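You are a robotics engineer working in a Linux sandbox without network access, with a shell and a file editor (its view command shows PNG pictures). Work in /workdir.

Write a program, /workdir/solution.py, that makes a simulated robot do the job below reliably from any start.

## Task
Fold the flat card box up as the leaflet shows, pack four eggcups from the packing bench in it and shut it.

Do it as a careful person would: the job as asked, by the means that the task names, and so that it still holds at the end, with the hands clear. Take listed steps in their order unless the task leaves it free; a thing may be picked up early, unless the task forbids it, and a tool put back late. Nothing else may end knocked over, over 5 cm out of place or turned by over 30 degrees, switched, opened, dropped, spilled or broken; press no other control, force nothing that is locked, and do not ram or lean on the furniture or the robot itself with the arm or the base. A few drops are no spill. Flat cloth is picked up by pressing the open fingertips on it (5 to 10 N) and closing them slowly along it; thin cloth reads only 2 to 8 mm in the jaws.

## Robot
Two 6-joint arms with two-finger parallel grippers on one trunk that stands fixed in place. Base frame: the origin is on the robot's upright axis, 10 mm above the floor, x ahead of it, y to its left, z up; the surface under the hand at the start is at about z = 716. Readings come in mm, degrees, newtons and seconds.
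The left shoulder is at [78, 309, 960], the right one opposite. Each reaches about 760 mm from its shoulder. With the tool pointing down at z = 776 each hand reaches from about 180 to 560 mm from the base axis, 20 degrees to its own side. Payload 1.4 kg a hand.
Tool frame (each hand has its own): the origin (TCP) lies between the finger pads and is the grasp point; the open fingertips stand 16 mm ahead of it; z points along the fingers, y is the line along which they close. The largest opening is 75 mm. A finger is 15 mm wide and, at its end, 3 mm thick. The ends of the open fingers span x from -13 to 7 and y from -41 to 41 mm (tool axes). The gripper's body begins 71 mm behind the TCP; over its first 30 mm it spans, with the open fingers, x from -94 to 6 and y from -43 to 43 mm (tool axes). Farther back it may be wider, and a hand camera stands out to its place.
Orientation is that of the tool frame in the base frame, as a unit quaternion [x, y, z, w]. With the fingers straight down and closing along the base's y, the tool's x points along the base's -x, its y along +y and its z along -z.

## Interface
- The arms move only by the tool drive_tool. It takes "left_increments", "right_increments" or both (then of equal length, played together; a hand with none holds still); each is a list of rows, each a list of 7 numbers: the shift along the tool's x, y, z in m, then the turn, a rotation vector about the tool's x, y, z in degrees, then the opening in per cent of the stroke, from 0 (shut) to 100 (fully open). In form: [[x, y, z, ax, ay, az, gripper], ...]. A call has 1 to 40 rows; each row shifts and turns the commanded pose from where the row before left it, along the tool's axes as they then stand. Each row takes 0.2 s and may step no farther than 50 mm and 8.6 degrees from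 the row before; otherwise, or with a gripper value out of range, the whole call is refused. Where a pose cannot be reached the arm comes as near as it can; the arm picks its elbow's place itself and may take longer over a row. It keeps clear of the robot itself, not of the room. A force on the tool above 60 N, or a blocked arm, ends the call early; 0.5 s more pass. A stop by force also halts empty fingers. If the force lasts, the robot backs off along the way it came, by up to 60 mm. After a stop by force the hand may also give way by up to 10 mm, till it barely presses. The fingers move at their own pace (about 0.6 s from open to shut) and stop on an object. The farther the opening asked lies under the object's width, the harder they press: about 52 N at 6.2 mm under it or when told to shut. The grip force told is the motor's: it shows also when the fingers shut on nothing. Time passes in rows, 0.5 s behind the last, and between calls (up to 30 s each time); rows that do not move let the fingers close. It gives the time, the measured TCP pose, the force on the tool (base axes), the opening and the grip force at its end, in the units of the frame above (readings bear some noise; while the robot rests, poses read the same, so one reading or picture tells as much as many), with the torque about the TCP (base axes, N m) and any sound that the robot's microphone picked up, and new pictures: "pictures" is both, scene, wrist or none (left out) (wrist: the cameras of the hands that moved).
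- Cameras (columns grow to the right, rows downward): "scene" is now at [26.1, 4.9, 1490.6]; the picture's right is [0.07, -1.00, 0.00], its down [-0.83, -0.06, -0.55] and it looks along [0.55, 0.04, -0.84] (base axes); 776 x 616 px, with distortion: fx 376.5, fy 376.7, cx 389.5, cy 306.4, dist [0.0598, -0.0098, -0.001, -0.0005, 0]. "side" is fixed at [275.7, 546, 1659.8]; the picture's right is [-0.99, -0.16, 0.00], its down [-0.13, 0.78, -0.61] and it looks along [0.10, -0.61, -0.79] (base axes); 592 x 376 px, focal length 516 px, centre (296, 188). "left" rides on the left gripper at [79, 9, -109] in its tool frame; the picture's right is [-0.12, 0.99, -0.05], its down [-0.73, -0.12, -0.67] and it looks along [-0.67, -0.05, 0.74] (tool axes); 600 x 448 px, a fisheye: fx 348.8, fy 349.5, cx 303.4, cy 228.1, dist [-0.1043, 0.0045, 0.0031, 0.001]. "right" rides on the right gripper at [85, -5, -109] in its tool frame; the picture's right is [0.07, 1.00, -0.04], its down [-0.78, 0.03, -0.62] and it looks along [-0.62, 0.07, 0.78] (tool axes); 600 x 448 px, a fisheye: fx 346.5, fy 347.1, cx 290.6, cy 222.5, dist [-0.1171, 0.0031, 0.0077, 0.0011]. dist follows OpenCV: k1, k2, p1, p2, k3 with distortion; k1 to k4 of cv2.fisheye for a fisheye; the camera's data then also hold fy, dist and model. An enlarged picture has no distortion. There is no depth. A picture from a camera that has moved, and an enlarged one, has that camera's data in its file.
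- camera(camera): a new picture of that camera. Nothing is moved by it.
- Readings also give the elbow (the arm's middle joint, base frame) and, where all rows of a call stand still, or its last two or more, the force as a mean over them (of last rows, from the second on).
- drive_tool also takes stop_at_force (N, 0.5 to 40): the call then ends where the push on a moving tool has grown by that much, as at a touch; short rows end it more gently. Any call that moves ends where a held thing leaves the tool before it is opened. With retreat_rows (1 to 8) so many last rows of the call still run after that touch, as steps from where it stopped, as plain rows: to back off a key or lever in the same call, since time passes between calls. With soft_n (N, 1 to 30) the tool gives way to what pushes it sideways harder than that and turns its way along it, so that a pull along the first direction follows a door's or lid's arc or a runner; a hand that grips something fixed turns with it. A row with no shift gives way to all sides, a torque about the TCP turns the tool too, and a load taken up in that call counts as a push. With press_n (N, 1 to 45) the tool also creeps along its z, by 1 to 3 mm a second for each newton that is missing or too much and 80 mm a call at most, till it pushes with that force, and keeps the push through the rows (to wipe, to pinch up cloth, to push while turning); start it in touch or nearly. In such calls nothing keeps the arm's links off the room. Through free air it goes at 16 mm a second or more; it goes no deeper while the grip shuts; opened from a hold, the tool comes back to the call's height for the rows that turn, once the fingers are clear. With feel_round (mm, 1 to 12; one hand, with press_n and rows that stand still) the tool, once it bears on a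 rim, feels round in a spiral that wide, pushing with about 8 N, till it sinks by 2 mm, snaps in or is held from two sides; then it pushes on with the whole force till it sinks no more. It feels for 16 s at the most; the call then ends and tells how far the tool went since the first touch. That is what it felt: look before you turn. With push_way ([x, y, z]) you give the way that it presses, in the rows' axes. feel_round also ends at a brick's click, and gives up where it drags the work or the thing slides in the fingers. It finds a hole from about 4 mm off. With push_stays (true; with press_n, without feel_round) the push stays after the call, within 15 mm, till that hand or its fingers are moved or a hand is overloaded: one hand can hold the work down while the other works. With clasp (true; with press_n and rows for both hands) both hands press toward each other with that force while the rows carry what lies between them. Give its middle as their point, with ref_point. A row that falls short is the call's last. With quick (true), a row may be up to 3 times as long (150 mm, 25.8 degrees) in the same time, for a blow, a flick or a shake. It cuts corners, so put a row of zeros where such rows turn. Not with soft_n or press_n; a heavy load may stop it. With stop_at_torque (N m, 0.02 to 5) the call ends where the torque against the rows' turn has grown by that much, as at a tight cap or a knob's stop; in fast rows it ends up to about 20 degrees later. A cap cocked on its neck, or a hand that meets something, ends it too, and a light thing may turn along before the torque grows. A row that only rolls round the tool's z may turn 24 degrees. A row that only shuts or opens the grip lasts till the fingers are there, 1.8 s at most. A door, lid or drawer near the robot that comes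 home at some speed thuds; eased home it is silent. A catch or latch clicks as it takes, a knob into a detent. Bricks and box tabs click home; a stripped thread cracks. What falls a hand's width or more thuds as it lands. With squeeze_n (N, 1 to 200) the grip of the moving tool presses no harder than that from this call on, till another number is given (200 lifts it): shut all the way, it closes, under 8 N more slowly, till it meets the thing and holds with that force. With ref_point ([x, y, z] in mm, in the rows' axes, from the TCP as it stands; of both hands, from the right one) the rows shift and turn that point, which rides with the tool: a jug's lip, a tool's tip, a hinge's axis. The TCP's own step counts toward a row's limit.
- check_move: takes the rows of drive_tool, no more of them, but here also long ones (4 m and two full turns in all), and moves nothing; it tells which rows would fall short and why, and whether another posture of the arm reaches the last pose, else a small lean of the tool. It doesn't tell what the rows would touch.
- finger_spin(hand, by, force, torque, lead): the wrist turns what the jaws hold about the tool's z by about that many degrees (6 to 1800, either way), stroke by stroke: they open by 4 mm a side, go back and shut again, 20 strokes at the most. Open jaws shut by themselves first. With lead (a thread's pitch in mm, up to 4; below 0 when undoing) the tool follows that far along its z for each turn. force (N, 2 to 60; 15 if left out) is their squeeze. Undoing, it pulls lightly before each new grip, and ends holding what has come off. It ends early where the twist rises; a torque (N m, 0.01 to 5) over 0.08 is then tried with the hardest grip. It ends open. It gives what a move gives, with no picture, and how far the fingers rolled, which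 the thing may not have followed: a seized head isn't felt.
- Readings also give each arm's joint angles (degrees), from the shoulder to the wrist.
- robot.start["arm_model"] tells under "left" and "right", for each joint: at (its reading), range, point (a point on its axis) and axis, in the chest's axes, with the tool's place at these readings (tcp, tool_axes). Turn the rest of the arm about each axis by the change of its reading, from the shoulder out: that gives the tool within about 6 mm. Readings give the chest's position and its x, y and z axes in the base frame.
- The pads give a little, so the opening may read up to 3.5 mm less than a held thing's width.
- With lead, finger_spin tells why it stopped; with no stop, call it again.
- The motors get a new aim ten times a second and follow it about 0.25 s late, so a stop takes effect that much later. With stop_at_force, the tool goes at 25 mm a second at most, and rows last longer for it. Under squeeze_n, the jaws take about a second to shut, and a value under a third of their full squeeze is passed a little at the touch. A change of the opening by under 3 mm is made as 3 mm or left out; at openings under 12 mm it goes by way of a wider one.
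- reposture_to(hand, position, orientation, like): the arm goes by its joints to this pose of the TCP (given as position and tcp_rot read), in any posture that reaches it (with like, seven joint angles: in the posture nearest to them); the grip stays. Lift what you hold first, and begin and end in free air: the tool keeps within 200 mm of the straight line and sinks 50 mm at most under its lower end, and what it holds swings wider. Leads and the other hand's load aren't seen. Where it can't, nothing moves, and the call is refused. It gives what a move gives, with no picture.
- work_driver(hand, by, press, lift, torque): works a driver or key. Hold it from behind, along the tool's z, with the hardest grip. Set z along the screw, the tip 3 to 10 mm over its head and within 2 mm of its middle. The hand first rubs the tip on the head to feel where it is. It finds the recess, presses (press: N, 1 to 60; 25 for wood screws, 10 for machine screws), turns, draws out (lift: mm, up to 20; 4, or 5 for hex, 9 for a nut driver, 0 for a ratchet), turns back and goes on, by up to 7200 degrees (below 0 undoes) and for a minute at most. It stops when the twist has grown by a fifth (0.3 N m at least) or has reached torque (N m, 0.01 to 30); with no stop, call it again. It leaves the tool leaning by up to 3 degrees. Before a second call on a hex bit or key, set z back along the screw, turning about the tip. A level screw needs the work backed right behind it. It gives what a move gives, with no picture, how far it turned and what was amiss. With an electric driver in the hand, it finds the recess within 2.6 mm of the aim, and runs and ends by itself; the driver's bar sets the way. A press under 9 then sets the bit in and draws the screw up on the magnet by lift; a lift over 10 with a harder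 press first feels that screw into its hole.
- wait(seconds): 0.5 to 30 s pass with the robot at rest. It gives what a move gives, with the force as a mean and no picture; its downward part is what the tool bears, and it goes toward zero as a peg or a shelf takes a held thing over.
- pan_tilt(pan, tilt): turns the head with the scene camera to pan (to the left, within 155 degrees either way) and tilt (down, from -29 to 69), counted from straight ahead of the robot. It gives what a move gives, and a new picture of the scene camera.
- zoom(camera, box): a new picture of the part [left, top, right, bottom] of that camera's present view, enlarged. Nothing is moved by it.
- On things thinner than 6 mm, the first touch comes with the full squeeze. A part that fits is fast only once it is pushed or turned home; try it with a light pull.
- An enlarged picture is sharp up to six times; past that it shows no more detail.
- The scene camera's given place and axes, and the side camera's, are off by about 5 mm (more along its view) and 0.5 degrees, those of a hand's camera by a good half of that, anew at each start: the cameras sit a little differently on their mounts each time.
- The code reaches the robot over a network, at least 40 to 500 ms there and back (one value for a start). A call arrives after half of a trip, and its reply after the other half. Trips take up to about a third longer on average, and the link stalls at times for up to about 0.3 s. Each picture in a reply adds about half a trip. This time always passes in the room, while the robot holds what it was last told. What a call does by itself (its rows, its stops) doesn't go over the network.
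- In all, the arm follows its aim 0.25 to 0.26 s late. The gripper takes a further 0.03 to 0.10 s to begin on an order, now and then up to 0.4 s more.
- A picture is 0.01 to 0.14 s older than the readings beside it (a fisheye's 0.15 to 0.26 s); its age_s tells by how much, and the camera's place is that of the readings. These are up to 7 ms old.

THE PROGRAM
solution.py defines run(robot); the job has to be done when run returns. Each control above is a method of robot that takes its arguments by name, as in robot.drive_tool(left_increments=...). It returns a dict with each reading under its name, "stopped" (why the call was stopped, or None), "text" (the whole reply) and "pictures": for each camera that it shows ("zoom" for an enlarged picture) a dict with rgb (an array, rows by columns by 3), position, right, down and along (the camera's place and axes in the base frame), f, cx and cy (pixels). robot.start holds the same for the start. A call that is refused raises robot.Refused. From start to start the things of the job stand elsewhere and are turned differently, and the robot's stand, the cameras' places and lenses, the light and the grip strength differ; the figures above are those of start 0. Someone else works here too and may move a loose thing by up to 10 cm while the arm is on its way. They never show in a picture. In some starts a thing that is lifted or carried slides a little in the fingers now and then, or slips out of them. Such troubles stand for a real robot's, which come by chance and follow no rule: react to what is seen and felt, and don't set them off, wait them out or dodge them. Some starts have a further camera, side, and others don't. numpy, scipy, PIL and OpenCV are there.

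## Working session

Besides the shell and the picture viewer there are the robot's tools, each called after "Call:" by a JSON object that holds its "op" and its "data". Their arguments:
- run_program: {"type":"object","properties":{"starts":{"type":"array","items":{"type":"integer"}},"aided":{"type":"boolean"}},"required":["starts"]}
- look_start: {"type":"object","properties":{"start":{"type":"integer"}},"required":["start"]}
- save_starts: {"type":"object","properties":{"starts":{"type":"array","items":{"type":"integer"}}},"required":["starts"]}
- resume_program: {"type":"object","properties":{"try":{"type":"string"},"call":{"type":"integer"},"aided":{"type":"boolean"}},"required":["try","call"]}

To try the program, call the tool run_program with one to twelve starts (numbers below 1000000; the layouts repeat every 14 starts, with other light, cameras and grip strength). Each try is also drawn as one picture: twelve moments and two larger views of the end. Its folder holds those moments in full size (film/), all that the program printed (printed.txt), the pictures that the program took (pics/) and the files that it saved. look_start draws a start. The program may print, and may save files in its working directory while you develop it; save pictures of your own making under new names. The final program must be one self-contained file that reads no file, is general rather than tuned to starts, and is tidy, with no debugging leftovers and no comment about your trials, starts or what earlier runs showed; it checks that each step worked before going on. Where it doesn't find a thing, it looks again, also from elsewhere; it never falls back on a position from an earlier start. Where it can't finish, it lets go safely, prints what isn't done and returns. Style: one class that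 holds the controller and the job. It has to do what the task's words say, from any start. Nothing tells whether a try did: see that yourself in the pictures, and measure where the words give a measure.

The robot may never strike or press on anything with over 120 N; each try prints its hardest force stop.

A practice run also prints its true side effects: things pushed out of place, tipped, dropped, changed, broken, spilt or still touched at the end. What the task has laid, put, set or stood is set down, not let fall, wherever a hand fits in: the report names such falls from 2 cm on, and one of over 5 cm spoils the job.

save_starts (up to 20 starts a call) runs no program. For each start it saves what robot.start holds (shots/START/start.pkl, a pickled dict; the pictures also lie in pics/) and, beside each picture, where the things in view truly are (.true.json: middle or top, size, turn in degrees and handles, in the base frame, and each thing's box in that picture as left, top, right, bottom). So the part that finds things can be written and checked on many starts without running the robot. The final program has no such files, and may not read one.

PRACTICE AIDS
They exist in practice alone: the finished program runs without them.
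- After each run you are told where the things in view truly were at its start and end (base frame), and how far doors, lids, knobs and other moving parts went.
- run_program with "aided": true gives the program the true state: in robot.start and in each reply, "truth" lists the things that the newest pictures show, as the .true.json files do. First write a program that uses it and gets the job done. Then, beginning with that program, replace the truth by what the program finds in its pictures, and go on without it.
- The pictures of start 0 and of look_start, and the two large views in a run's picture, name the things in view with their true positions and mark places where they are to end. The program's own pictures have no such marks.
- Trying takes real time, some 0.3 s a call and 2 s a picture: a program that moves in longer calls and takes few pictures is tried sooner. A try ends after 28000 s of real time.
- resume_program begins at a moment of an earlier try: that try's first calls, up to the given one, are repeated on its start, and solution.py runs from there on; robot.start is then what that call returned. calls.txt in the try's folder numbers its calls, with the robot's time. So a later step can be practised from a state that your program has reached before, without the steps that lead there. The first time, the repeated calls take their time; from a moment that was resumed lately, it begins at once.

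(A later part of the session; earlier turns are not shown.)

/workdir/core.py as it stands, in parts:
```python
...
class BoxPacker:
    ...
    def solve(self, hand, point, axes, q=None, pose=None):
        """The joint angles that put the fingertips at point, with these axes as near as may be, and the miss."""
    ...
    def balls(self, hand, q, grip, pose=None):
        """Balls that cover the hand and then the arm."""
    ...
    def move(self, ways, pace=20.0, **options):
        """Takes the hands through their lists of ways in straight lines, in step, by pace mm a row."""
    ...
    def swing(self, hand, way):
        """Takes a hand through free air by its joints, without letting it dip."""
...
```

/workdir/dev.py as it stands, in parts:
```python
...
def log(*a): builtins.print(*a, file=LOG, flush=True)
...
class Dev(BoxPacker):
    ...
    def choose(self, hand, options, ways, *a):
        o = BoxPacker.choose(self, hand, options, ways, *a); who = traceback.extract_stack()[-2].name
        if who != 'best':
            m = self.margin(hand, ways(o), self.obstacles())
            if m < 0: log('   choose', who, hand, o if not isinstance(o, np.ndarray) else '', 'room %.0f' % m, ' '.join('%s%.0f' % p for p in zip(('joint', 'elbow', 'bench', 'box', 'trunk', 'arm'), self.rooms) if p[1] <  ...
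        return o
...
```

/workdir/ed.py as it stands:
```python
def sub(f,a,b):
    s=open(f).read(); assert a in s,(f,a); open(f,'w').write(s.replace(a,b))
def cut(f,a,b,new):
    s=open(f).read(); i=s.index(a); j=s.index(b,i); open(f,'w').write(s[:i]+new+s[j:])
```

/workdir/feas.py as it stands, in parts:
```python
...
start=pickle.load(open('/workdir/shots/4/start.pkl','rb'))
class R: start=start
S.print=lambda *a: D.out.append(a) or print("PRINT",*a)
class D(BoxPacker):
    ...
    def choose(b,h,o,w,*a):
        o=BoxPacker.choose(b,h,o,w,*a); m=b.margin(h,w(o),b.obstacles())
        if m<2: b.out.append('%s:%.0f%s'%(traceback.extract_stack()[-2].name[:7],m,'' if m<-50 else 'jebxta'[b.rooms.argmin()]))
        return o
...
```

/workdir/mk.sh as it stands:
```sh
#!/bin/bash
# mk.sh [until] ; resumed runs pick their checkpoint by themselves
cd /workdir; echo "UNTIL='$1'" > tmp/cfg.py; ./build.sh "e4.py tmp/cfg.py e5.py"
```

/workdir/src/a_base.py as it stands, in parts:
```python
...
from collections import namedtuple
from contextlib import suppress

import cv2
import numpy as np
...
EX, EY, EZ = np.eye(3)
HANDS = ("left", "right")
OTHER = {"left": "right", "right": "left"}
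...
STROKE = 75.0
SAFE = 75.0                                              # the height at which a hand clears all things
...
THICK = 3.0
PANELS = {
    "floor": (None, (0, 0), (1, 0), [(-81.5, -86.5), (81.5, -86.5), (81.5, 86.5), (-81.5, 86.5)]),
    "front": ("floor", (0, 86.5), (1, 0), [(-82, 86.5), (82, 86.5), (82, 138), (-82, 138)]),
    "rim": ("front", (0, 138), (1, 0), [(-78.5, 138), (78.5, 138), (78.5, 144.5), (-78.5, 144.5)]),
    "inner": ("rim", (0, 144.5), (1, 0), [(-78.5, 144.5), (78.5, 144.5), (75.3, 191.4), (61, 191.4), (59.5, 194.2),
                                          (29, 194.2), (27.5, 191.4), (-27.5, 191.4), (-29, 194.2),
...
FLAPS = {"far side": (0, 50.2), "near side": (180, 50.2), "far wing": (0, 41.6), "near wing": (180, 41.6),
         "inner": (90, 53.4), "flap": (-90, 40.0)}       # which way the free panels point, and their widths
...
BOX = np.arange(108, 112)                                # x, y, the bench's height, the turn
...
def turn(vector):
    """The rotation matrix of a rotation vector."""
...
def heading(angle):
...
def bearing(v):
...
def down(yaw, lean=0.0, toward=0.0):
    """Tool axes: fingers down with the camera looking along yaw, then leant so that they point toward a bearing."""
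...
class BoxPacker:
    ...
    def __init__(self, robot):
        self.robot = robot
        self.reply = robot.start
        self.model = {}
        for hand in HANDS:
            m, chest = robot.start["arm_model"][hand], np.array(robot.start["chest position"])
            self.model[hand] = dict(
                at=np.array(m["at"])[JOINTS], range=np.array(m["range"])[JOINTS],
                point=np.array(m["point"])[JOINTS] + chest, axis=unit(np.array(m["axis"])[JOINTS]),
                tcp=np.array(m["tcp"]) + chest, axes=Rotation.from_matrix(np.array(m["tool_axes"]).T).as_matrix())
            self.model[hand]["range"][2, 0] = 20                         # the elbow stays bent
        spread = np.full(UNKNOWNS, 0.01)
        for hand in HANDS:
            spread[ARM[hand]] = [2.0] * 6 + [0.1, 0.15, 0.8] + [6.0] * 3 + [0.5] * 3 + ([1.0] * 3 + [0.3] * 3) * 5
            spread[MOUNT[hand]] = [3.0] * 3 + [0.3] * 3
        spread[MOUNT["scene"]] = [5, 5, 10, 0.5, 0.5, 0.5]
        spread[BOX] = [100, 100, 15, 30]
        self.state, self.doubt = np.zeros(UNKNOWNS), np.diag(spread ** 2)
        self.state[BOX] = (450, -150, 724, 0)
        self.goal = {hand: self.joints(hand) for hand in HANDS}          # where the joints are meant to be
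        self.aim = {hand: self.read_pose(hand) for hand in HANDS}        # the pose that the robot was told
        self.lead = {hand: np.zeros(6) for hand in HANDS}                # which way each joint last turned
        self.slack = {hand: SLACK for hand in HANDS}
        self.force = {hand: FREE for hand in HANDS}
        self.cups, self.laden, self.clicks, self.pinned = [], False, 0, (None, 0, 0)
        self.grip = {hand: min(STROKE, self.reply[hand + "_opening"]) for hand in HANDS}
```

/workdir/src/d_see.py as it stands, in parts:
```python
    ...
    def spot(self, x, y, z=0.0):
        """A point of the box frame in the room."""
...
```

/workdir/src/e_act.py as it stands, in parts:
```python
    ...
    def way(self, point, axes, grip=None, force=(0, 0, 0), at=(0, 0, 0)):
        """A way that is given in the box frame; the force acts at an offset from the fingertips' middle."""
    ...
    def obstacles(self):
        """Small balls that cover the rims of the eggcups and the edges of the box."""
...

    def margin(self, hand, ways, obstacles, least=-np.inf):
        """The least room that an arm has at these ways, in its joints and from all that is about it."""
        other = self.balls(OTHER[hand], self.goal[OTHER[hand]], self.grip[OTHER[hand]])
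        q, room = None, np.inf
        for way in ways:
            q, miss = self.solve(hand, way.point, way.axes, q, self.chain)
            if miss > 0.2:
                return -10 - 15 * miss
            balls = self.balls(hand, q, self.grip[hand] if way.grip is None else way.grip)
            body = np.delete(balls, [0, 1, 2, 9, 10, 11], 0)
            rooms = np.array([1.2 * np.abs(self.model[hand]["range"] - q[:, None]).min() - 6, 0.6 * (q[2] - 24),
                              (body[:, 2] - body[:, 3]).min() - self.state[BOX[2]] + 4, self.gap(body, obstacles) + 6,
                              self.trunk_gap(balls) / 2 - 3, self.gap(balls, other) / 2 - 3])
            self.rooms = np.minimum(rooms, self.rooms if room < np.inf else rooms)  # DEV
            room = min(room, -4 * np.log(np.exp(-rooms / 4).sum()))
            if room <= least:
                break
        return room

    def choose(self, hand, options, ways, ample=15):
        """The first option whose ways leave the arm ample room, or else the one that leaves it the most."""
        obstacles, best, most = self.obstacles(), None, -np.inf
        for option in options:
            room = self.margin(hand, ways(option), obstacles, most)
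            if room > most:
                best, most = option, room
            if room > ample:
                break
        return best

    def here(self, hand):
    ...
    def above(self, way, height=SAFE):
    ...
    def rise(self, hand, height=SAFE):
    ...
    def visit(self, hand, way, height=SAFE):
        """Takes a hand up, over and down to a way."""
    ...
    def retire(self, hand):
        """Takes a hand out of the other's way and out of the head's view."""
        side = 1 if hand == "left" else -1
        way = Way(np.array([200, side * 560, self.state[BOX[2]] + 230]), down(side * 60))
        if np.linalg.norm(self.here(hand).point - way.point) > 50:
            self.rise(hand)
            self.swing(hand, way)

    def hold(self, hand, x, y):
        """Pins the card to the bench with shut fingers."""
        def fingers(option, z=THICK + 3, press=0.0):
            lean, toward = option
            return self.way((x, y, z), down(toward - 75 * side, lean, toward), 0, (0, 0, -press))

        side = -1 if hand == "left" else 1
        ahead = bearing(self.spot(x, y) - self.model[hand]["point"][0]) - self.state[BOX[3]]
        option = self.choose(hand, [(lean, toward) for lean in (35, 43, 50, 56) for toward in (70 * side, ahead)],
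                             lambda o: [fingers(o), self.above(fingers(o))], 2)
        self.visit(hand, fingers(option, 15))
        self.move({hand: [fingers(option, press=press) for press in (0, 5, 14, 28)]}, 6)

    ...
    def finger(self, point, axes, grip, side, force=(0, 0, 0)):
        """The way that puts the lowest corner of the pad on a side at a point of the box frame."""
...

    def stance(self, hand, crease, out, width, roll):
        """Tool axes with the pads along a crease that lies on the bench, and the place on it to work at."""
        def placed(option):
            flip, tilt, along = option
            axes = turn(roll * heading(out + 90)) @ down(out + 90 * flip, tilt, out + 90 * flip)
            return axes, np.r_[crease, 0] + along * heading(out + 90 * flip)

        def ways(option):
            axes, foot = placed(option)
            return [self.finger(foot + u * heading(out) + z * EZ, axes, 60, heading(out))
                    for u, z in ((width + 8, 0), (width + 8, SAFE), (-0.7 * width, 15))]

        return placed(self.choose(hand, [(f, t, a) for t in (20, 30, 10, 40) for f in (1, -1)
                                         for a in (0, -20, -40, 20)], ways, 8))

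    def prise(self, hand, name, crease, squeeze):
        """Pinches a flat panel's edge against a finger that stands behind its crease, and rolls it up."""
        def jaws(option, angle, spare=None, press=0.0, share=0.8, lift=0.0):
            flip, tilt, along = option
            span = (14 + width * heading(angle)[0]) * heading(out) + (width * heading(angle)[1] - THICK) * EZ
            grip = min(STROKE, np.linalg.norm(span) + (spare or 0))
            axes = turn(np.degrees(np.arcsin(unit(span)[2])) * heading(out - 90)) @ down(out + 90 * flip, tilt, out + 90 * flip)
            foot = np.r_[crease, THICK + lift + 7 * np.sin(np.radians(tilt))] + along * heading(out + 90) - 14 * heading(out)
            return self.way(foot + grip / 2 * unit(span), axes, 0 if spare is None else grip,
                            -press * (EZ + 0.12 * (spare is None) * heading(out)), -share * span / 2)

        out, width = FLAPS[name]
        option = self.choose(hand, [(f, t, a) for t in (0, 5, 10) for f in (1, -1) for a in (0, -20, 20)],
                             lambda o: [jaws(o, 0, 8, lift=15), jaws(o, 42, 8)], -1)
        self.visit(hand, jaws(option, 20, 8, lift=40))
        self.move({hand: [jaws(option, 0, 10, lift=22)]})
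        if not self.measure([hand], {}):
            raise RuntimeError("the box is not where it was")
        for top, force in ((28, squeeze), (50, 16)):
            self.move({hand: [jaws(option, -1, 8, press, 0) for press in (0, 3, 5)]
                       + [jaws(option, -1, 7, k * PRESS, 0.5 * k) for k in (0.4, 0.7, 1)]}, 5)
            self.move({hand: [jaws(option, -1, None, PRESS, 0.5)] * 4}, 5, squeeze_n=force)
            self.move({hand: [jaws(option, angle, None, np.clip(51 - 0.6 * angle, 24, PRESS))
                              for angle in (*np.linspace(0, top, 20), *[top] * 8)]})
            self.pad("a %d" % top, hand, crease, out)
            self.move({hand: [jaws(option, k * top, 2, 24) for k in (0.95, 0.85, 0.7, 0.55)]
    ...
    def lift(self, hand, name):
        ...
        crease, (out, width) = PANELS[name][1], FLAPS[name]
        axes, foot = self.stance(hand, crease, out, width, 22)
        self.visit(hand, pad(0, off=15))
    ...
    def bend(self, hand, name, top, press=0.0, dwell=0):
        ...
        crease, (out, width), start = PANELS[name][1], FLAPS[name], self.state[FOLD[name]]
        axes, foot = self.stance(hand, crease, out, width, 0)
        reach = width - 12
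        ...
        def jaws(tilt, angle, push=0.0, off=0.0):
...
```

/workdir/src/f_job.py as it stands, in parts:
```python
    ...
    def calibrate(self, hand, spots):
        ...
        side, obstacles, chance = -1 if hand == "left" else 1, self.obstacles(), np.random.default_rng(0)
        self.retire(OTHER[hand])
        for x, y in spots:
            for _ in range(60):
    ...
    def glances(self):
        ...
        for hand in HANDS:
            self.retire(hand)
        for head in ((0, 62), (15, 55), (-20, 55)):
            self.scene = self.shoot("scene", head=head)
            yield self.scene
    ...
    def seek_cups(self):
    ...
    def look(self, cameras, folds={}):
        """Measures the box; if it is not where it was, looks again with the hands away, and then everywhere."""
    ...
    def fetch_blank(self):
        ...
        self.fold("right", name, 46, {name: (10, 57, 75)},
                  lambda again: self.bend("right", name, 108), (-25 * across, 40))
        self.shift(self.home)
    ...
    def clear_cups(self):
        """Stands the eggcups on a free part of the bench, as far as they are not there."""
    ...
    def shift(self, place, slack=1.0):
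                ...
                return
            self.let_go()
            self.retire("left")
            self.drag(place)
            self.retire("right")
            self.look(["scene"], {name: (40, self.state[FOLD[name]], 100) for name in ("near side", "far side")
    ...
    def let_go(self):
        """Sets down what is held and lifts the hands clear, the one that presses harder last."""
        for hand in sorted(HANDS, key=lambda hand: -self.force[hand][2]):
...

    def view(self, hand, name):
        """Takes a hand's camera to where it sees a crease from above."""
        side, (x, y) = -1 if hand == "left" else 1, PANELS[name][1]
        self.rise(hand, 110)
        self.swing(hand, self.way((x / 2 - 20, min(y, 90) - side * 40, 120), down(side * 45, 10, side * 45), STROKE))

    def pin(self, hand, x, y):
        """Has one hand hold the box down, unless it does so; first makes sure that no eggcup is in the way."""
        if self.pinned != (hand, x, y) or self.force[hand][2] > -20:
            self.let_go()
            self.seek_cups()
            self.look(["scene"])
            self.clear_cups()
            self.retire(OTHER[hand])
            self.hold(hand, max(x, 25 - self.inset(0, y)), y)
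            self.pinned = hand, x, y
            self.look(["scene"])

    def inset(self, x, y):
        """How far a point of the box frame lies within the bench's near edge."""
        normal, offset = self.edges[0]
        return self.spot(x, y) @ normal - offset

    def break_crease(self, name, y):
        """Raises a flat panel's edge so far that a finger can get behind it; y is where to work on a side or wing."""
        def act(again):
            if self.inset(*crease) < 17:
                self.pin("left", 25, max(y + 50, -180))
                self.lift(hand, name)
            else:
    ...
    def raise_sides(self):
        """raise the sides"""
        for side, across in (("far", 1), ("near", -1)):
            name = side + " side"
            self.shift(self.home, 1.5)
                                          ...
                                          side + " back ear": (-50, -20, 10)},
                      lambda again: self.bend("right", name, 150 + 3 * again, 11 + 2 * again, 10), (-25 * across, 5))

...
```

```bash
cd /workdir && cat > tmp/ed1.py <<'E'
from ed import *
sub('src/e_act.py','def margin(self, hand, ways, obstacles, least=-np.inf):','def margin(self, hand, ways, obstacles, other=None, least=-np.inf):')
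sub('src/e_act.py','''        other = self.balls(OTHER[hand], self.goal[OTHER[hand]], self.grip[OTHER[hand]])
''','''        if other is None:
            other = self.balls(OTHER[hand], self.goal[OTHER[hand]], self.grip[OTHER[hand]])
''')
sub('src/e_act.py','ways, ample=15):','ways, ample=15, other=None):')
sub('src/e_act.py','ways(option), obstacles, most)','ways(option), obstacles, other, most)')
cut('src/e_act.py','    def hold(self','    # ----','''    def hold(self, hand, x, y, ways=()):
        """Pins the card to the bench with shut fingers, at or ahead of a spot, clear of the other hand's ways."""
        def fingers(option, z=THICK + 3, press=0.0):
            shift, lean, toward = option
            return self.way((x, y + shift, z), down(toward - 75 * side, lean, toward), 0, (0, 0, -press))

        side, x = -1 if hand == "left" else 1, max(x, 25 - self.inset(0, y))
        ahead = bearing(self.spot(x, y) - self.model[hand]["point"][0]) - self.state[BOX[3]]
        other = [self.balls(OTHER[hand], self.solve(OTHER[hand], *way[:2])[0], way.grip) for way in ways]
        option = self.choose(hand, [(shift, lean, toward) for shift in ((0, 25, 50, 75, 110) if ways else (0,))
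                                    for lean in (35, 43, 50, 56) for toward in (70 * side, 90 * side, ahead)],
                             lambda o: [fingers(o)], 3, np.vstack(other) if ways else None)
        self.visit(hand, fingers(option, 15))
        self.move({hand: [fingers(option, press=press) for press in (0, 5, 14, 28)]}, 6)
        self.look(["scene"])

''')
cut('src/e_act.py','    def stance(self','    def prise','''    def stance(self, name, roll):
        """Tool axes with the right hand's pads along a crease, and the place on it to work at; the left hand holds."""
        def placed(option):
            flip, tilt, along = option
            axes = turn(roll * heading(out + 90)) @ down(ahead - flip, tilt, ahead)
            return axes, np.r_[crease, 0] + along * heading(ahead)

        def ways(option):
            axes, foot = placed(option)
            return [self.finger(foot + u * heading(out) + z * EZ, axes, 60, heading(out))
                    for u, z in ((width + 8, 0), (width + 8, SAFE), (0, SAFE), (-0.7 * width, 15))]

        self.survey()
        crease, (out, width) = PANELS[name][1], FLAPS[name]
        ahead = (out + 90) % 180
        option = self.choose("right", [(flip, tilt, along) for tilt in (20, 30, 10, 40) for flip in (0, 180)
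                                       for along in (-15, -35, 10)], ways, 8)
        self.hold("left", -25 * heading(out)[0], 5 if "side" in name else -185, ways(option))
        return placed(option)

''')
sub('src/e_act.py','self.stance(hand, crease, out, width, 22)','self.stance(name, 22)')
sub('src/e_act.py','self.stance(hand, crease, out, width, 0)','self.stance(name, 0)')
cut('src/f_job.py','    def view(self','    def inset','''    def view(self, hand, name):
        """Takes a hand's camera to where it sees a crease from above."""
        def hover(back):
            return [self.way((x / 2 - 20, min(y, 90) - side * back, 120), down(side * 45, back / 4, side * 45), STROKE)]

        side, (x, y) = -1 if hand == "left" else 1, PANELS[name][1]
        self.rise(hand, 90)
        self.swing(hand, *hover(self.choose(hand, (40, 70, 100, 130), hover, 6)))

    def survey(self):
        """Takes the hands away, looks where the box is and makes sure that no eggcup is in the way."""
        self.let_go()
        self.seek_cups()
        self.look(["scene"])
        self.clear_cups()
        self.retire("left")

    def pin(self, hand, x, y):
        """Has one hand hold the box down, unless it does so."""
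        if self.force[hand][2] > -20 or np.linalg.norm(self.here(hand).point - self.spot(x, y)) > 20:
            self.survey()
            self.hold(hand, x, y)

''')
sub('src/f_job.py','''            self.rise(hand)

    def fold''','''            self.retire(hand)

    def fold''')
sub('src/f_job.py','and lifts the hands clear','and takes the hands away')
sub('src/f_job.py','''            self.let_go()
            self.retire("left")
''','''            self.let_go()
''')
sub('src/f_job.py','''            self.let_go()
            for hand in HANDS:
                self.retire(hand)
''','''            self.let_go()
''')
sub('src/f_job.py','''        for hand in HANDS:
            self.retire(hand)
        for head''','''        self.let_go()
        for head''')
sub('src/f_job.py','''            for hand in HANDS:
                self.retire(hand)
''','''            self.let_go()
''')
sub('src/f_job.py','''                self.pin("left", 25, max(y + 50, -180))
''','')
sub('src/f_job.py','''                self.retire(OTHER[hand])
                self.prise''','''                self.let_go()
                self.prise''')
sub('src/f_job.py',', (-25 * across, 40))',')')
sub('src/f_job.py',', (-25 * across, 5))',')')
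sub('src/f_job.py','''for side, across in (("far", 1), ("near", -1)):
            name = side + " side"''','''for side in ("far", "near"):
            name = side + " side"''')
sub('src/a_base.py',', self.pinned = [], False, 0, (None, 0, 0)',' = [], False, 0')
sub('feas.py','m=b.margin(h,w(o),b.obstacles())','m=b.margin(h,w(o),b.obstacles(),*a[1:])\n        if V and a[1:] and a[1] is not None: b.out.append("H%d/%d/%d"%o)')
sub('feas.py','class R:','V=os.environ.get("V")\nclass R:')
sub('dev.py','self.margin(hand, ways(o), self.obstacles())','self.margin(hand, ways(o), self.obstacles(), *a[1:])')
E
PYTHONPATH=. python3 tmp/ed1.py; ./mk.sh; export V=1; (python3 a19.py 0 & python3 a19.py 1; wait) | cut -c1-200; (E=360 python3 feas.py 398,-5,0 & python3 feas.py 398,-5,0 370,-5,0; wait)
```

```text
1 H50/56/-49 hold:D32
3 H50/50/-70 hold:D29
5 H0/35/-90
7 H25/50/-70 hold:D26
9 H25/50/-70 hold:D28
11 H110/50/-16 hold:D27
13 H25/50/-70 hold:D26
0 H25/50/-70
PRINT While folding the near side: the right hand cannot reach [ 444. -349.  743.]
2 prise:1j H25/56/-70 hold:D32
4 H25/50/-70
6 H0/50/-70 hold:D31
8 H75/56/-28 hold:D31
10 H110/56/-13 hold:D30
12 H25/56/-53 hold:D32
398.0 -5.0 0.0 H25/50/-70 H25/50/-70 H50/43/-70 H50/35/-90 H25/43/-53 hold:D26 H25/35/-70
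398.0 -5.0 0.0 H0/43/-90 H25/50/-70 H0/35/-70 H25/56/-70 H50/43/-70 H50/35/-90 H75/56/-51 hold:D31 H25/35/-70
370.0 -5.0 0.0 H25/50/-70 H25/50/-70 H50/43/-70 H50/35/-90 H75/50/-55 hold:D28 H25/35/-70
```

```bash
cd /workdir && cat > tmp/ed1.py <<'E'
from ed import *
cut('src/e_act.py','        option = self.choose(hand, [(shift','        self.visit(hand, fingers(option, 15','''        options = product((0, 25, 50, 75, 110) if ways else (0,), (35, 43, 50, 56), (70 * side, 90 * side, ahead))
        option = self.choose(hand, sorted(options, key=lambda o: o[0] + (o[1] - 35) ** 2 / 6), lambda o: [fingers(o)], 2,
                             np.vstack(other) if ways else None)
''')
sub('src/a_base.py','import suppress\n','import suppress\nfrom itertools import product\n')
sub('src/e_act.py','''        for top, force in ((28, squeeze), (50, 16)):''','''        most = next((a for a in range(50, 30, -4) if self.solve(hand, *jaws(option, a)[:2], self.goal[hand])[1] < 0.5), 30)
        for top, force in ((28, squeeze), (most, 16)):''')
E
PYTHONPATH=. python3 tmp/ed1.py; ./mk.sh; export V=1; (python3 a19.py 0 & python3 a19.py 1; wait) | cut -c1-200 | tr '\n' ';'; python3 feas.py 398,-5,0
```

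```text
0 H50/43/-70;2 prise:1j H75/43/-70 hold:D25;4 H50/43/-70;6 H0/43/-70 hold:D27;8 H110/35/-28;10 H110/50/-13 hold:D28 bend:G7/T99;12 H50/43/-53 hold:D26;1 H75/50/-49 hold:D29;3 H75/43/-70 hold:D26;5 H0/35/-70;7 H50/43/-70;9 H50/43/-70 hold:D25;11 H110/50/-16 hold:D27;13 H50/43/-70;398.0 -5.0 0.0 H50/43/-70 H50/43/-70 H50/43/-70 H50/35/-70 H25/43/-70 H0/43/-70
```

```bash
cd /workdir && sed -i 's/for tilt in (20, 30, 10, 40) for flip/for tilt in (30, 20, 40, 10) for flip/' src/e_act.py && ./mk.sh && export V=1; (python3 a19.py 0 & python3 a19.py 1; wait) | cut -c1-200 | tr '\n' ';'; python3 feas.py 398,-5,0
```

```text
1 H75/50/-49 hold:D29;3 H0/35/-70;5 H0/35/-70;7 H25/43/-70;9 H25/43/-70 hold:D25;11 H75/50/-16 hold:D28 bend:G5/T99 bend:G5/T99 bend:G5/T99;13 H25/43/-70;0 H25/43/-70;2 prise:1j H75/43/-70 hold:D25;4 H25/43/-70;6 H0/43/-70 hold:D27;8 H75/43/-28 hold:D25;10 H75/50/-13 hold:D28 bend:G6/T99 bend:G-2/T99 bend:G-2/T99 bend:G-1/T99;12 H50/43/-53 hold:D26;398.0 -5.0 0.0 H25/43/-70 H25/43/-70 H25/43/-70 H0/43/-57 hold:D26 H0/43/-53 hold:D26 H0/43/-70
```

```bash
cd /workdir && sed -i 's/(0, SAFE), (-0.7 \* width, 15))/(20, SAFE), (20, 20), (-15, 38), (-0.7 * width, 15))/' src/e_act.py && ./mk.sh && export V=1; (python3 a19.py 0 & python3 a19.py 1; wait) | grep -E 'G|FAIL|PRINT'; python3 feas.py 398,-5,0
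```

```text
398.0 -5.0 0.0 H25/43/-70 H25/43/-70 H25/43/-70 H0/43/-57 hold:D26 H0/43/-53 hold:D26 H0/43/-70
```

Call:
{"op": "run_program", "data": {"starts": [1,4,5,10,13], "aided": true}}

```text
start 1: the program ran to its end; ended at 439 s after 195 calls; force stops 0; side effects: none; picture: runs/065_start1/film.png
truly, at the start (base frame, mm): flat card box middle [502.0, -292.0, 727.0], turned 178.0 degrees; eggcup middle [479.0, 212.0, 742.0], turned 57.0 degrees; flat card box inside top [502.0, -293.0, 729.0], turned 178.0 degrees; eggcup middle [606.0, 88.0, 742.0], turned -120.0 degrees; eggcup middle [367.0, 42.0, 742.0], turned 15.0 degrees; eggcup middle [595.0, -27.0, 742.0], turned 171.0 degrees; flat card box right front ear middle [399.0, -175.0, 727.0], turned to -0.0 degrees (shut 90.0, open 0.0); flat card box right side middle [395.0, -288.0, 727.0], turned to -0.0 degrees (shut 90.0, open 0.0); flat card box front wall middle [506.0, -179.0, 727.0], turned to -0.0 degrees (shut 90.0, open 0.0); flat card box wall top middle [507.0, -151.0, 727.0], turned to -0.0 degrees (shut 90.0, open 0.0); flat card box inner wall middle [508.0, -122.0, 727.0], turned to -0.0 degrees (shut 90.0, open 0.0); flat card box right back ear middle [391.0, -399.0, 727.0], turned to 0.0 degrees (shut 90.0, open 0.0); paperweight middle [333.0, 810.0, 772.0], turned 12.0 degrees; flat card box back wall middle [498.0, -404.0, 727.0], turned to -0.0 degrees (shut 90.0, open 0.0); folded green t-shirt middle [283.0, 816.0, 755.0]; flat card box left front ear middle [613.0, -183.0, 727.0], turned to -0.0 degrees (shut 90.0, open 0.0)
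truly, at the end (base frame, mm): flat card box middle [431.0, -223.0, 727.0], turned -173.0 degrees; eggcup middle [579.0, 354.0, 742.0], turned -159.0 degrees; flat card box inside top [431.0, -224.0, 729.0], turned -173.0 degrees; eggcup middle [593.0, 279.0, 742.0], turned 73.0 degrees; eggcup middle [593.0, 200.0, 742.0], turned 46.0 degrees; eggcup middle [606.0, 88.0, 742.0], turned -120.0 degrees; flat card box right lid wing middle [364.0, -456.0, 727.0], turned to 0.0 degrees (shut 90.0, open 0.0); flat card box right back ear middle [341.0, -347.0, 735.0], turned to 0.0 degrees (shut 90.0, open 0.0); folded green t-shirt middle [283.0, 816.0, 755.0]; paperweight middle [333.0, 810.0, 772.0], turned 12.0 degrees; flat card box lid flap middle [473.0, -542.0, 727.0], turned to 0.0 degrees (shut 90.0, open 0.0); folded green t-shirt middle [291.0, 812.0, 735.0]; flat card box lid middle [459.0, -440.0, 727.0], turned to 0.0 degrees (shut 90.0, open 0.0); flat card box back wall middle [446.0, -334.0, 727.0], turned to -0.0 degrees (shut 90.0, open 0.0); flat card box right side middle [326.0, -236.0, 735.0], turned to 18.5 degrees (shut 90.0, open 0.0)
truly, parts that move: flat card box right front ear turns from 90 (shut) to 0 (open) degrees: -0 at the start, -0 to -0 on the way, 0 at the end; flat card box right side turns from 90 (shut) to 0 (open) degrees: -0 at the start, -0 to 42.2 on the way, 18.5 at the end; flat card box front wall turns from 90 (shut) to 0 (open) degrees: -0 at the start, -0 to 0.1 on the way, 0 at the end; flat card box wall top turns from 90 (shut) to 0 (open) degrees: -0 at the start, -0 to -0 on the way, 0 at the end; flat card box inner wall turns from 90 (shut) to 0 (open) degrees: -0 at the start, -0 to -0 on the way, -0 at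 the end; flat card box right back ear turns from 90 (shut) to 0 (open) degrees: 0 at the start, 0 to 0 on the way, 0 at the end; flat card box back wall turns from 90 (shut) to 0 (open) degrees: -0 at the start, -0.1 to 0.1 on the way, -0 at the end; flat card box left front ear turns from 90 (shut) to 0 (open) degrees: -0 at the start, -0 to -0 on the way, 0 at the end

start 4: the program ran to its end; ended at 1883 s after 748 calls; force stops 0; side effects: none; picture: runs/065_start4/film.png
truly, at the start (base frame, mm): flat card box middle [351.0, -161.0, 718.0], turned 171.0 degrees; eggcup middle [532.0, 34.0, 735.0], turned -174.0 degrees; flat card box inside top [351.0, -163.0, 720.0], turned 171.0 degrees; eggcup middle [316.0, 134.0, 735.0], turned 69.0 degrees; eggcup middle [448.0, 103.0, 735.0], turned 138.0 degrees; eggcup middle [262.0, 31.0, 735.0], turned -32.0 degrees; flat card box right side middle [245.0, -144.0, 718.0], turned to -0.0 degrees (shut 90.0, open 0.0); flat card box inner wall middle [377.0, 7.0, 718.0], turned to -0.0 degrees (shut 90.0, open 0.0); flat card box wall top middle [373.0, -22.0, 718.0], turned to -0.0 degrees (shut 90.0, open 0.0); flat card box right back ear middle [228.0, -255.0, 718.0], turned to 0.0 degrees (shut 90.0, open 0.0); flat card box back wall middle [334.0, -272.0, 718.0], turned to -0.0 degrees (shut 90.0, open 0.0); flat card box right front ear middle [263.0, -33.0, 718.0], turned to -0.0 degrees (shut 90.0, open 0.0); flat card box front wall middle [369.0, -50.0, 718.0], turned to -0.0 degrees (shut 90.0, open 0.0); flat card box left side middle [457.0, -178.0, 718.0], turned to -0.0 degrees (shut 90.0, open 0.0); flat card box left back ear middle [440.0, -288.0, 718.0], turned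 to 0.0 degrees (shut 90.0, open 0.0); flat card box left front ear middle [474.0, -66.0, 718.0], turned to -0.0 degrees (shut 90.0, open 0.0)
truly, at the end (base frame, mm): flat card box middle [336.0, 100.0, 718.0], turned 142.0 degrees; eggcup middle [401.0, 364.0, 735.0], turned -129.0 degrees; flat card box inside top [335.0, 99.0, 720.0], turned 142.0 degrees; eggcup middle [322.0, 364.0, 735.0], turned -177.0 degrees; eggcup middle [590.0, 302.0, 735.0], turned 99.0 degrees; eggcup middle [593.0, 223.0, 735.0], turned 12.0 degrees; paperweight middle [307.0, 731.0, 763.0], turned -19.0 degrees; folded green t-shirt middle [267.0, 758.0, 746.0]; folded green t-shirt middle [271.0, 751.0, 726.0]
truly, parts that move: flat card box right side turns from 90 (shut) to 0 (open) degrees: -0 at the start, -0 to 158 on the way, 89.7 at the end; flat card box inner wall turns from 90 (shut) to 0 (open) degrees: -0 at the start, -0.1 to 123.5 on the way, 86.8 at the end; flat card box wall top turns from 90 (shut) to 0 (open) degrees: -0 at the start, -0.5 to 93.9 on the way, 92.4 at the end; flat card box right back ear turns from 90 (shut) to 0 (open) degrees: 0 at the start, -69 to 148.8 on the way, 85.8 at the end; flat card box back wall turns from 90 (shut) to 0 (open) degrees: -0 at the start, -0.9 to 90 on the way, 4.3 at the end; flat card box right front ear turns from 90 (shut) to 0 (open) degrees: -0 at the start, -69 to 148.3 on the way, 89.6 at the end; flat card box front wall turns from 90 (shut) to 0 (open) degrees: -0 at the start, -0.1 to 90.5 on the way, 89.5 at the end; flat card box left side turns from 90 (shut) to 0 (open) degrees: -0 at the start, -0 to 145 on the way, 91.1 at the end

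start 5: the program ran to its end; ended at 521 s after 208 calls; force stops 0; side effects: none; picture: runs/065_start5/film.png
truly, at the start (base frame, mm): flat card box middle [358.0, -174.0, 717.0], turned -148.0 degrees; eggcup middle [311.0, 59.0, 733.0], turned -15.0 degrees; flat card box inside top [359.0, -175.0, 718.0], turned -148.0 degrees; eggcup middle [422.0, 51.0, 733.0], turned 126.0 degrees; eggcup middle [281.0, 148.0, 733.0], turned 67.0 degrees; eggcup middle [370.0, 160.0, 733.0], turned -125.0 degrees; flat card box front wall middle [299.0, -78.0, 717.0], turned to -0.0 degrees (shut 90.0, open 0.0); flat card box wall top middle [284.0, -53.0, 717.0], turned to -0.0 degrees (shut 90.0, open 0.0); flat card box inner wall middle [269.0, -29.0, 717.0], turned to -0.0 degrees (shut 90.0, open 0.0); flat card box left front ear middle [390.0, -22.0, 717.0], turned to -0.0 degrees (shut 90.0, open 0.0); flat card box right front ear middle [208.0, -134.0, 717.0], turned to -0.0 degrees (shut 90.0, open 0.0); flat card box left side middle [449.0, -117.0, 717.0], turned to -0.0 degrees (shut 90.0, open 0.0); flat card box right side middle [267.0, -230.0, 717.0], turned to 0.0 degrees (shut 90.0, open 0.0); flat card box back wall middle [417.0, -269.0, 717.0], turned to -0.0 degrees (shut 90.0, open 0.0); flat card box left back ear middle [508.0, -212.0, 717.0], turned to 0.0 degrees (shut 90.0, open 0.0); flat card box right back ear middle [326.0, -325.0, 717.0], turned to 0.0 degrees (shut 90.0, open 0.0)
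truly, at the end (base frame, mm): flat card box middle [354.0, -167.0, 717.0], turned -148.0 degrees; eggcup middle [414.0, 358.0, 733.0], turned 171.0 degrees; flat card box inside top [355.0, -168.0, 718.0], turned -148.0 degrees; eggcup middle [490.0, 358.0, 733.0], turned -80.0 degrees; eggcup middle [566.0, 354.0, 733.0], turned 29.0 degrees; eggcup middle [578.0, 280.0, 733.0], turned 141.0 degrees; folded green t-shirt middle [143.0, 785.0, 745.0]; flat card box right lid wing middle [391.0, -406.0, 717.0], turned to 0.0 degrees (shut 90.0, open 0.0); folded green t-shirt middle [151.0, 783.0, 725.0]; flat card box right back ear middle [325.0, -317.0, 726.0], turned to 0.0 degrees (shut 90.0, open 0.0); saucer middle [427.0, 740.0, 728.0], turned 53.0 degrees; flat card box right side middle [265.0, -223.0, 726.0], turned to 20.9 degrees (shut 90.0, open 0.0); flat card box lid middle [471.0, -352.0, 717.0], turned to 0.0 degrees (shut 90.0, open 0.0); flat card box lid flap middle [526.0, -438.0, 717.0], turned to 0.0 degrees (shut 90.0, open 0.0); flat card box back wall middle [414.0, -261.0, 717.0], turned to -0.0 degrees (shut 90.0, open 0.0)
truly, parts that move: flat card box front wall turns from 90 (shut) to 0 (open) degrees: -0 at the start, -0 to 0.1 on the way, 0 at the end; flat card box wall top turns from 90 (shut) to 0 (open) degrees: -0 at the start, -0 to -0 on the way, -0 at the end; flat card box inner wall turns from 90 (shut) to 0 (open) degrees: -0 at the start, -0 to -0 on the way, -0 at the end; flat card box left front ear turns from 90 (shut) to 0 (open) degrees: -0 at the start, -0 to -0 on the way, 0 at the end; flat card box right front ear turns from 90 (shut) to 0 (open) degrees: -0 at the start, -0 to -0 on the way, 0 at the end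; flat card box left side turns from 90 (shut) to 0 (open) degrees: -0 at the start, -0 to -0 on the way, 0 at the end; flat card box right side turns from 90 (shut) to 0 (open) degrees: 0 at the start, 0 to 48.6 on the way, 20.9 at the end; flat card box back wall turns from 90 (shut) to 0 (open) degrees: -0 at the start, -0 to 0.1 on the way, -0 at the end

start 10: the program ran to its end; ended at 668 s after 275 calls; force stops 0; side effects: none; picture: runs/065_start10/film.png
truly, at the start (base frame, mm): flat card box middle [518.0, -193.0, 729.0], turned 147.0 degrees; eggcup middle [341.0, 7.0, 745.0], turned -51.0 degrees; flat card box inside top [517.0, -194.0, 730.0], turned 147.0 degrees; eggcup middle [386.0, 183.0, 745.0], turned 73.0 degrees; eggcup middle [398.0, 111.0, 745.0], turned -124.0 degrees; eggcup middle [501.0, 56.0, 745.0], turned 161.0 degrees; flat card box right back ear middle [368.0, -230.0, 729.0], turned to 0.0 degrees (shut 90.0, open 0.0); flat card box right side middle [428.0, -135.0, 729.0], turned to -0.0 degrees (shut 90.0, open 0.0); flat card box right lid wing middle [317.0, -329.0, 729.0], turned to 0.0 degrees (shut 90.0, open 0.0); flat card box back wall middle [458.0, -288.0, 729.0], turned to -0.0 degrees (shut 90.0, open 0.0); flat card box lid middle [400.0, -378.0, 729.0], turned to 0.0 degrees (shut 90.0, open 0.0); flat card box right front ear middle [488.0, -40.0, 729.0], turned to -0.0 degrees (shut 90.0, open 0.0); flat card box left back ear middle [548.0, -345.0, 729.0], turned to 0.0 degrees (shut 90.0, open 0.0); flat card box front wall middle [578.0, -98.0, 729.0], turned to -0.0 degrees (shut 90.0, open 0.0); flat card box lid flap middle [345.0, -464.0, 729.0], turned to 0.0 degrees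 (shut 90.0, open 0.0); flat card box left side middle [609.0, -250.0, 729.0], turned to -0.0 degrees (shut 90.0, open 0.0)
truly, at the end (base frame, mm): flat card box middle [518.0, -193.0, 729.0], turned 147.0 degrees; eggcup middle [341.0, 7.0, 745.0], turned -51.0 degrees; flat card box inside top [517.0, -194.0, 730.0], turned 147.0 degrees; eggcup middle [386.0, 183.0, 745.0], turned 73.0 degrees; eggcup middle [398.0, 111.0, 745.0], turned -124.0 degrees; eggcup middle [501.0, 56.0, 745.0], turned 161.0 degrees; flat card box lid flap middle [345.0, -464.0, 729.0], turned to 0.0 degrees (shut 90.0, open 0.0); folded green t-shirt middle [274.0, 749.0, 757.0]; paperweight middle [323.0, 753.0, 774.0], turned 21.0 degrees; folded green t-shirt middle [282.0, 746.0, 737.0]; flat card box right lid wing middle [317.0, -329.0, 729.0], turned to 0.0 degrees (shut 90.0, open 0.0); flat card box lid middle [400.0, -378.0, 729.0], turned to 0.0 degrees (shut 90.0, open 0.0); flat card box left lid wing middle [480.0, -433.0, 729.0], turned to 0.0 degrees (shut 90.0, open 0.0)
truly, parts that move: flat card box right back ear turns from 90 (shut) to 0 (open) degrees: 0 at the start, 0 to 0 on the way, 0 at the end; flat card box right side turns from 90 (shut) to 0 (open) degrees: -0 at the start, -0 to -0 on the way, -0 at the end; flat card box right lid wing turns from 90 (shut) to 0 (open) degrees: 0 at the start, 0 to 0 on the way, 0 at the end; flat card box back wall turns from 90 (shut) to 0 (open) degrees: -0 at the start, -0 to -0 on the way, -0 at the end; flat card box lid turns from 90 (shut) to 0 (open) degrees: 0 at the start, 0 to 0 on the way, 0 at the end; flat card box right front ear turns from 90 (shut) to 0 (open) degrees: -0 at the start, -0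 to -0 on the way, -0 at the end; flat card box left back ear turns from 90 (shut) to 0 (open) degrees: 0 at the start, 0 to 0 on the way, 0 at the end; flat card box front wall turns from 90 (shut) to 0 (open) degrees: -0 at the start, -0 to -0 on the way, -0 at the end

start 13: the program ran to its end; ended at 623 s after 246 calls; force stops 0; side effects: none; picture: runs/065_start13/film.png
truly, at the start (base frame, mm): flat card box middle [487.0, -184.0, 732.0], turned -170.0 degrees; eggcup middle [511.0, 118.0, 747.0], turned 149.0 degrees; flat card box inside top [487.0, -185.0, 733.0], turned -170.0 degrees; eggcup middle [407.0, 168.0, 747.0], turned 98.0 degrees; eggcup middle [422.0, 57.0, 747.0], turned 38.0 degrees; eggcup middle [669.0, 100.0, 747.0], turned -159.0 degrees; flat card box right front ear middle [362.0, -92.0, 732.0], turned to -0.0 degrees (shut 90.0, open 0.0); flat card box right side middle [381.0, -203.0, 732.0], turned to 0.0 degrees (shut 90.0, open 0.0); flat card box front wall middle [467.0, -73.0, 732.0], turned to -0.0 degrees (shut 90.0, open 0.0); flat card box wall top middle [462.0, -45.0, 732.0], turned to -0.0 degrees (shut 90.0, open 0.0); flat card box inner wall middle [457.0, -17.0, 732.0], turned to -0.0 degrees (shut 90.0, open 0.0); flat card box right back ear middle [401.0, -313.0, 732.0], turned to 0.0 degrees (shut 90.0, open 0.0); flat card box left front ear middle [572.0, -54.0, 732.0], turned to -0.0 degrees (shut 90.0, open 0.0); flat card box back wall middle [507.0, -294.0, 732.0], turned to -0.0 degrees (shut 90.0, open 0.0); flat card box left side middle [592.0, -165.0, 732.0], turned to -0.0 degrees (shut 90.0, open 0.0); flat card box right lid wing middle [431.0, -420.0, 732.0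], turned to 0.0 degrees (shut 90.0, open 0.0)
truly, at the end (base frame, mm): flat card box middle [454.0, -161.0, 732.0], turned -166.0 degrees; eggcup middle [603.0, 299.0, 747.0], turned 164.0 degrees; flat card box inside top [454.0, -163.0, 733.0], turned -166.0 degrees; eggcup middle [603.0, 221.0, 747.0], turned 52.0 degrees; eggcup middle [606.0, 141.0, 747.0], turned 98.0 degrees; eggcup middle [669.0, 100.0, 747.0], turned -159.0 degrees; flat card box right lid wing middle [414.0, -401.0, 732.0], turned to 0.0 degrees (shut 90.0, open 0.0); paperweight middle [418.0, 745.0, 776.0], turned -36.0 degrees; folded green t-shirt middle [389.0, 785.0, 760.0]; folded green t-shirt middle [391.0, 776.0, 740.0]; flat card box right back ear middle [378.0, -295.0, 740.0], turned to 0.2 degrees (shut 90.0, open 0.0); flat card box lid flap middle [532.0, -473.0, 732.0], turned to 0.0 degrees (shut 90.0, open 0.0); flat card box lid middle [507.0, -374.0, 732.0], turned to 0.0 degrees (shut 90.0, open 0.0)
truly, parts that move: flat card box right front ear turns from 90 (shut) to 0 (open) degrees: -0 at the start, -0 to -0 on the way, 0 at the end; flat card box right side turns from 90 (shut) to 0 (open) degrees: 0 at the start, 0 to 41.1 on the way, 17.5 at the end; flat card box front wall turns from 90 (shut) to 0 (open) degrees: -0 at the start, -0 to 0.1 on the way, 0 at the end; flat card box wall top turns from 90 (shut) to 0 (open) degrees: -0 at the start, -0 to -0 on the way, -0 at the end; flat card box inner wall turns from 90 (shut) to 0 (open) degrees: -0 at the start, -0 to -0 on the way, -0 at the end; flat card box right back ear turns from 90 (shut) to 0 (open) degrees: 0 at the start, 0 to 0.2 on the way, 0.2 at the end; flat card box left front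 ear turns from 90 (shut) to 0 (open) degrees: -0 at the start, -0 to -0 on the way, 0 at the end; flat card box back wall turns from 90 (shut) to 0 (open) degrees: -0 at the start, -0 to 0.1 on the way, -0 at the end
```

```bash
cd /workdir && cat > sum.sh <<'E'
#!/bin/bash
# sum.sh NNN : checkpoints reached and troubles of each start of a run
cd /workdir; for d in runs/$1_*; do echo "## $d: $(grep -o 'checkpoint [a-z_]* call [0-9]*' $d/log.txt | awk '{printf "%s %s, ", $2, $4}')"; grep -E 'PRINT|GAVE|Error|>>' $d/log.txt | cut -c1-170 | uniq -c | head -${2:-4}; done
E
chmod +x sum.sh; ./sum.sh 065
```

```text
## runs/065_start1: get_ready 69, 
      1    >> 92 stops so far: 1
      1    >> 92 stopped in row 10 (left hand): the arm was blocked; the commanded pose is now the measured one
      1 PRINT While folding the near side: a move was cut short: stopped in row 10 (left hand): the arm was blocked; the commanded pose is now the measured one @ ['<lambda>', 'be
      1    >> 93 stops so far: 1
## runs/065_start10: 
      3 PRINT While trying to find the things and stand the eggcups aside: no room could be cleared on the bench @ ['get_ready', 'clear_cups']
      1 GAVE UP get_ready
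## runs/065_start13: get_ready 69, 
      1    >> 143 stops so far: 1
      1    >> 143 stopped in row 9 (left hand): the arm was blocked; the commanded pose is now the measured one
      1 PRINT While folding the near side: a move was cut short: stopped in row 9 (left hand): the arm was blocked; the commanded pose is now the measured one @ ['<lambda>', 'ben
      1    >> 144 stops so far: 1
## runs/065_start4: get_ready 79, fetch_blank 204, gauge_arms 256, break_creases 379, raise_sides 428, tuck_ears 481, fold_front 517, fold_back 540, 
      1    >> 513 heard: click, click
      1    >> 556 stops so far: 1
      1    >> 556 stopped in row 9 (left hand): the arm was blocked; the commanded pose is now the measured one
      1 PRINT While folding the far wing: a move was cut short: stopped in row 9 (left hand): the arm was blocked; the commanded pose is now the measured one @ ['<lambda>', 'bend
## runs/065_start5: get_ready 79, 
      1    >> 104 stops so far: 1
      1    >> 104 stopped in row 14 (left hand): the arm was blocked (hand on something outside); the commanded pose is now the measured one
      1 PRINT While folding the near side: a move was cut short: stopped in row 14 (left hand): the arm was blocked (hand on something outside); the commanded pose is now the mea
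      1    >> 105 stops so far: 1
```

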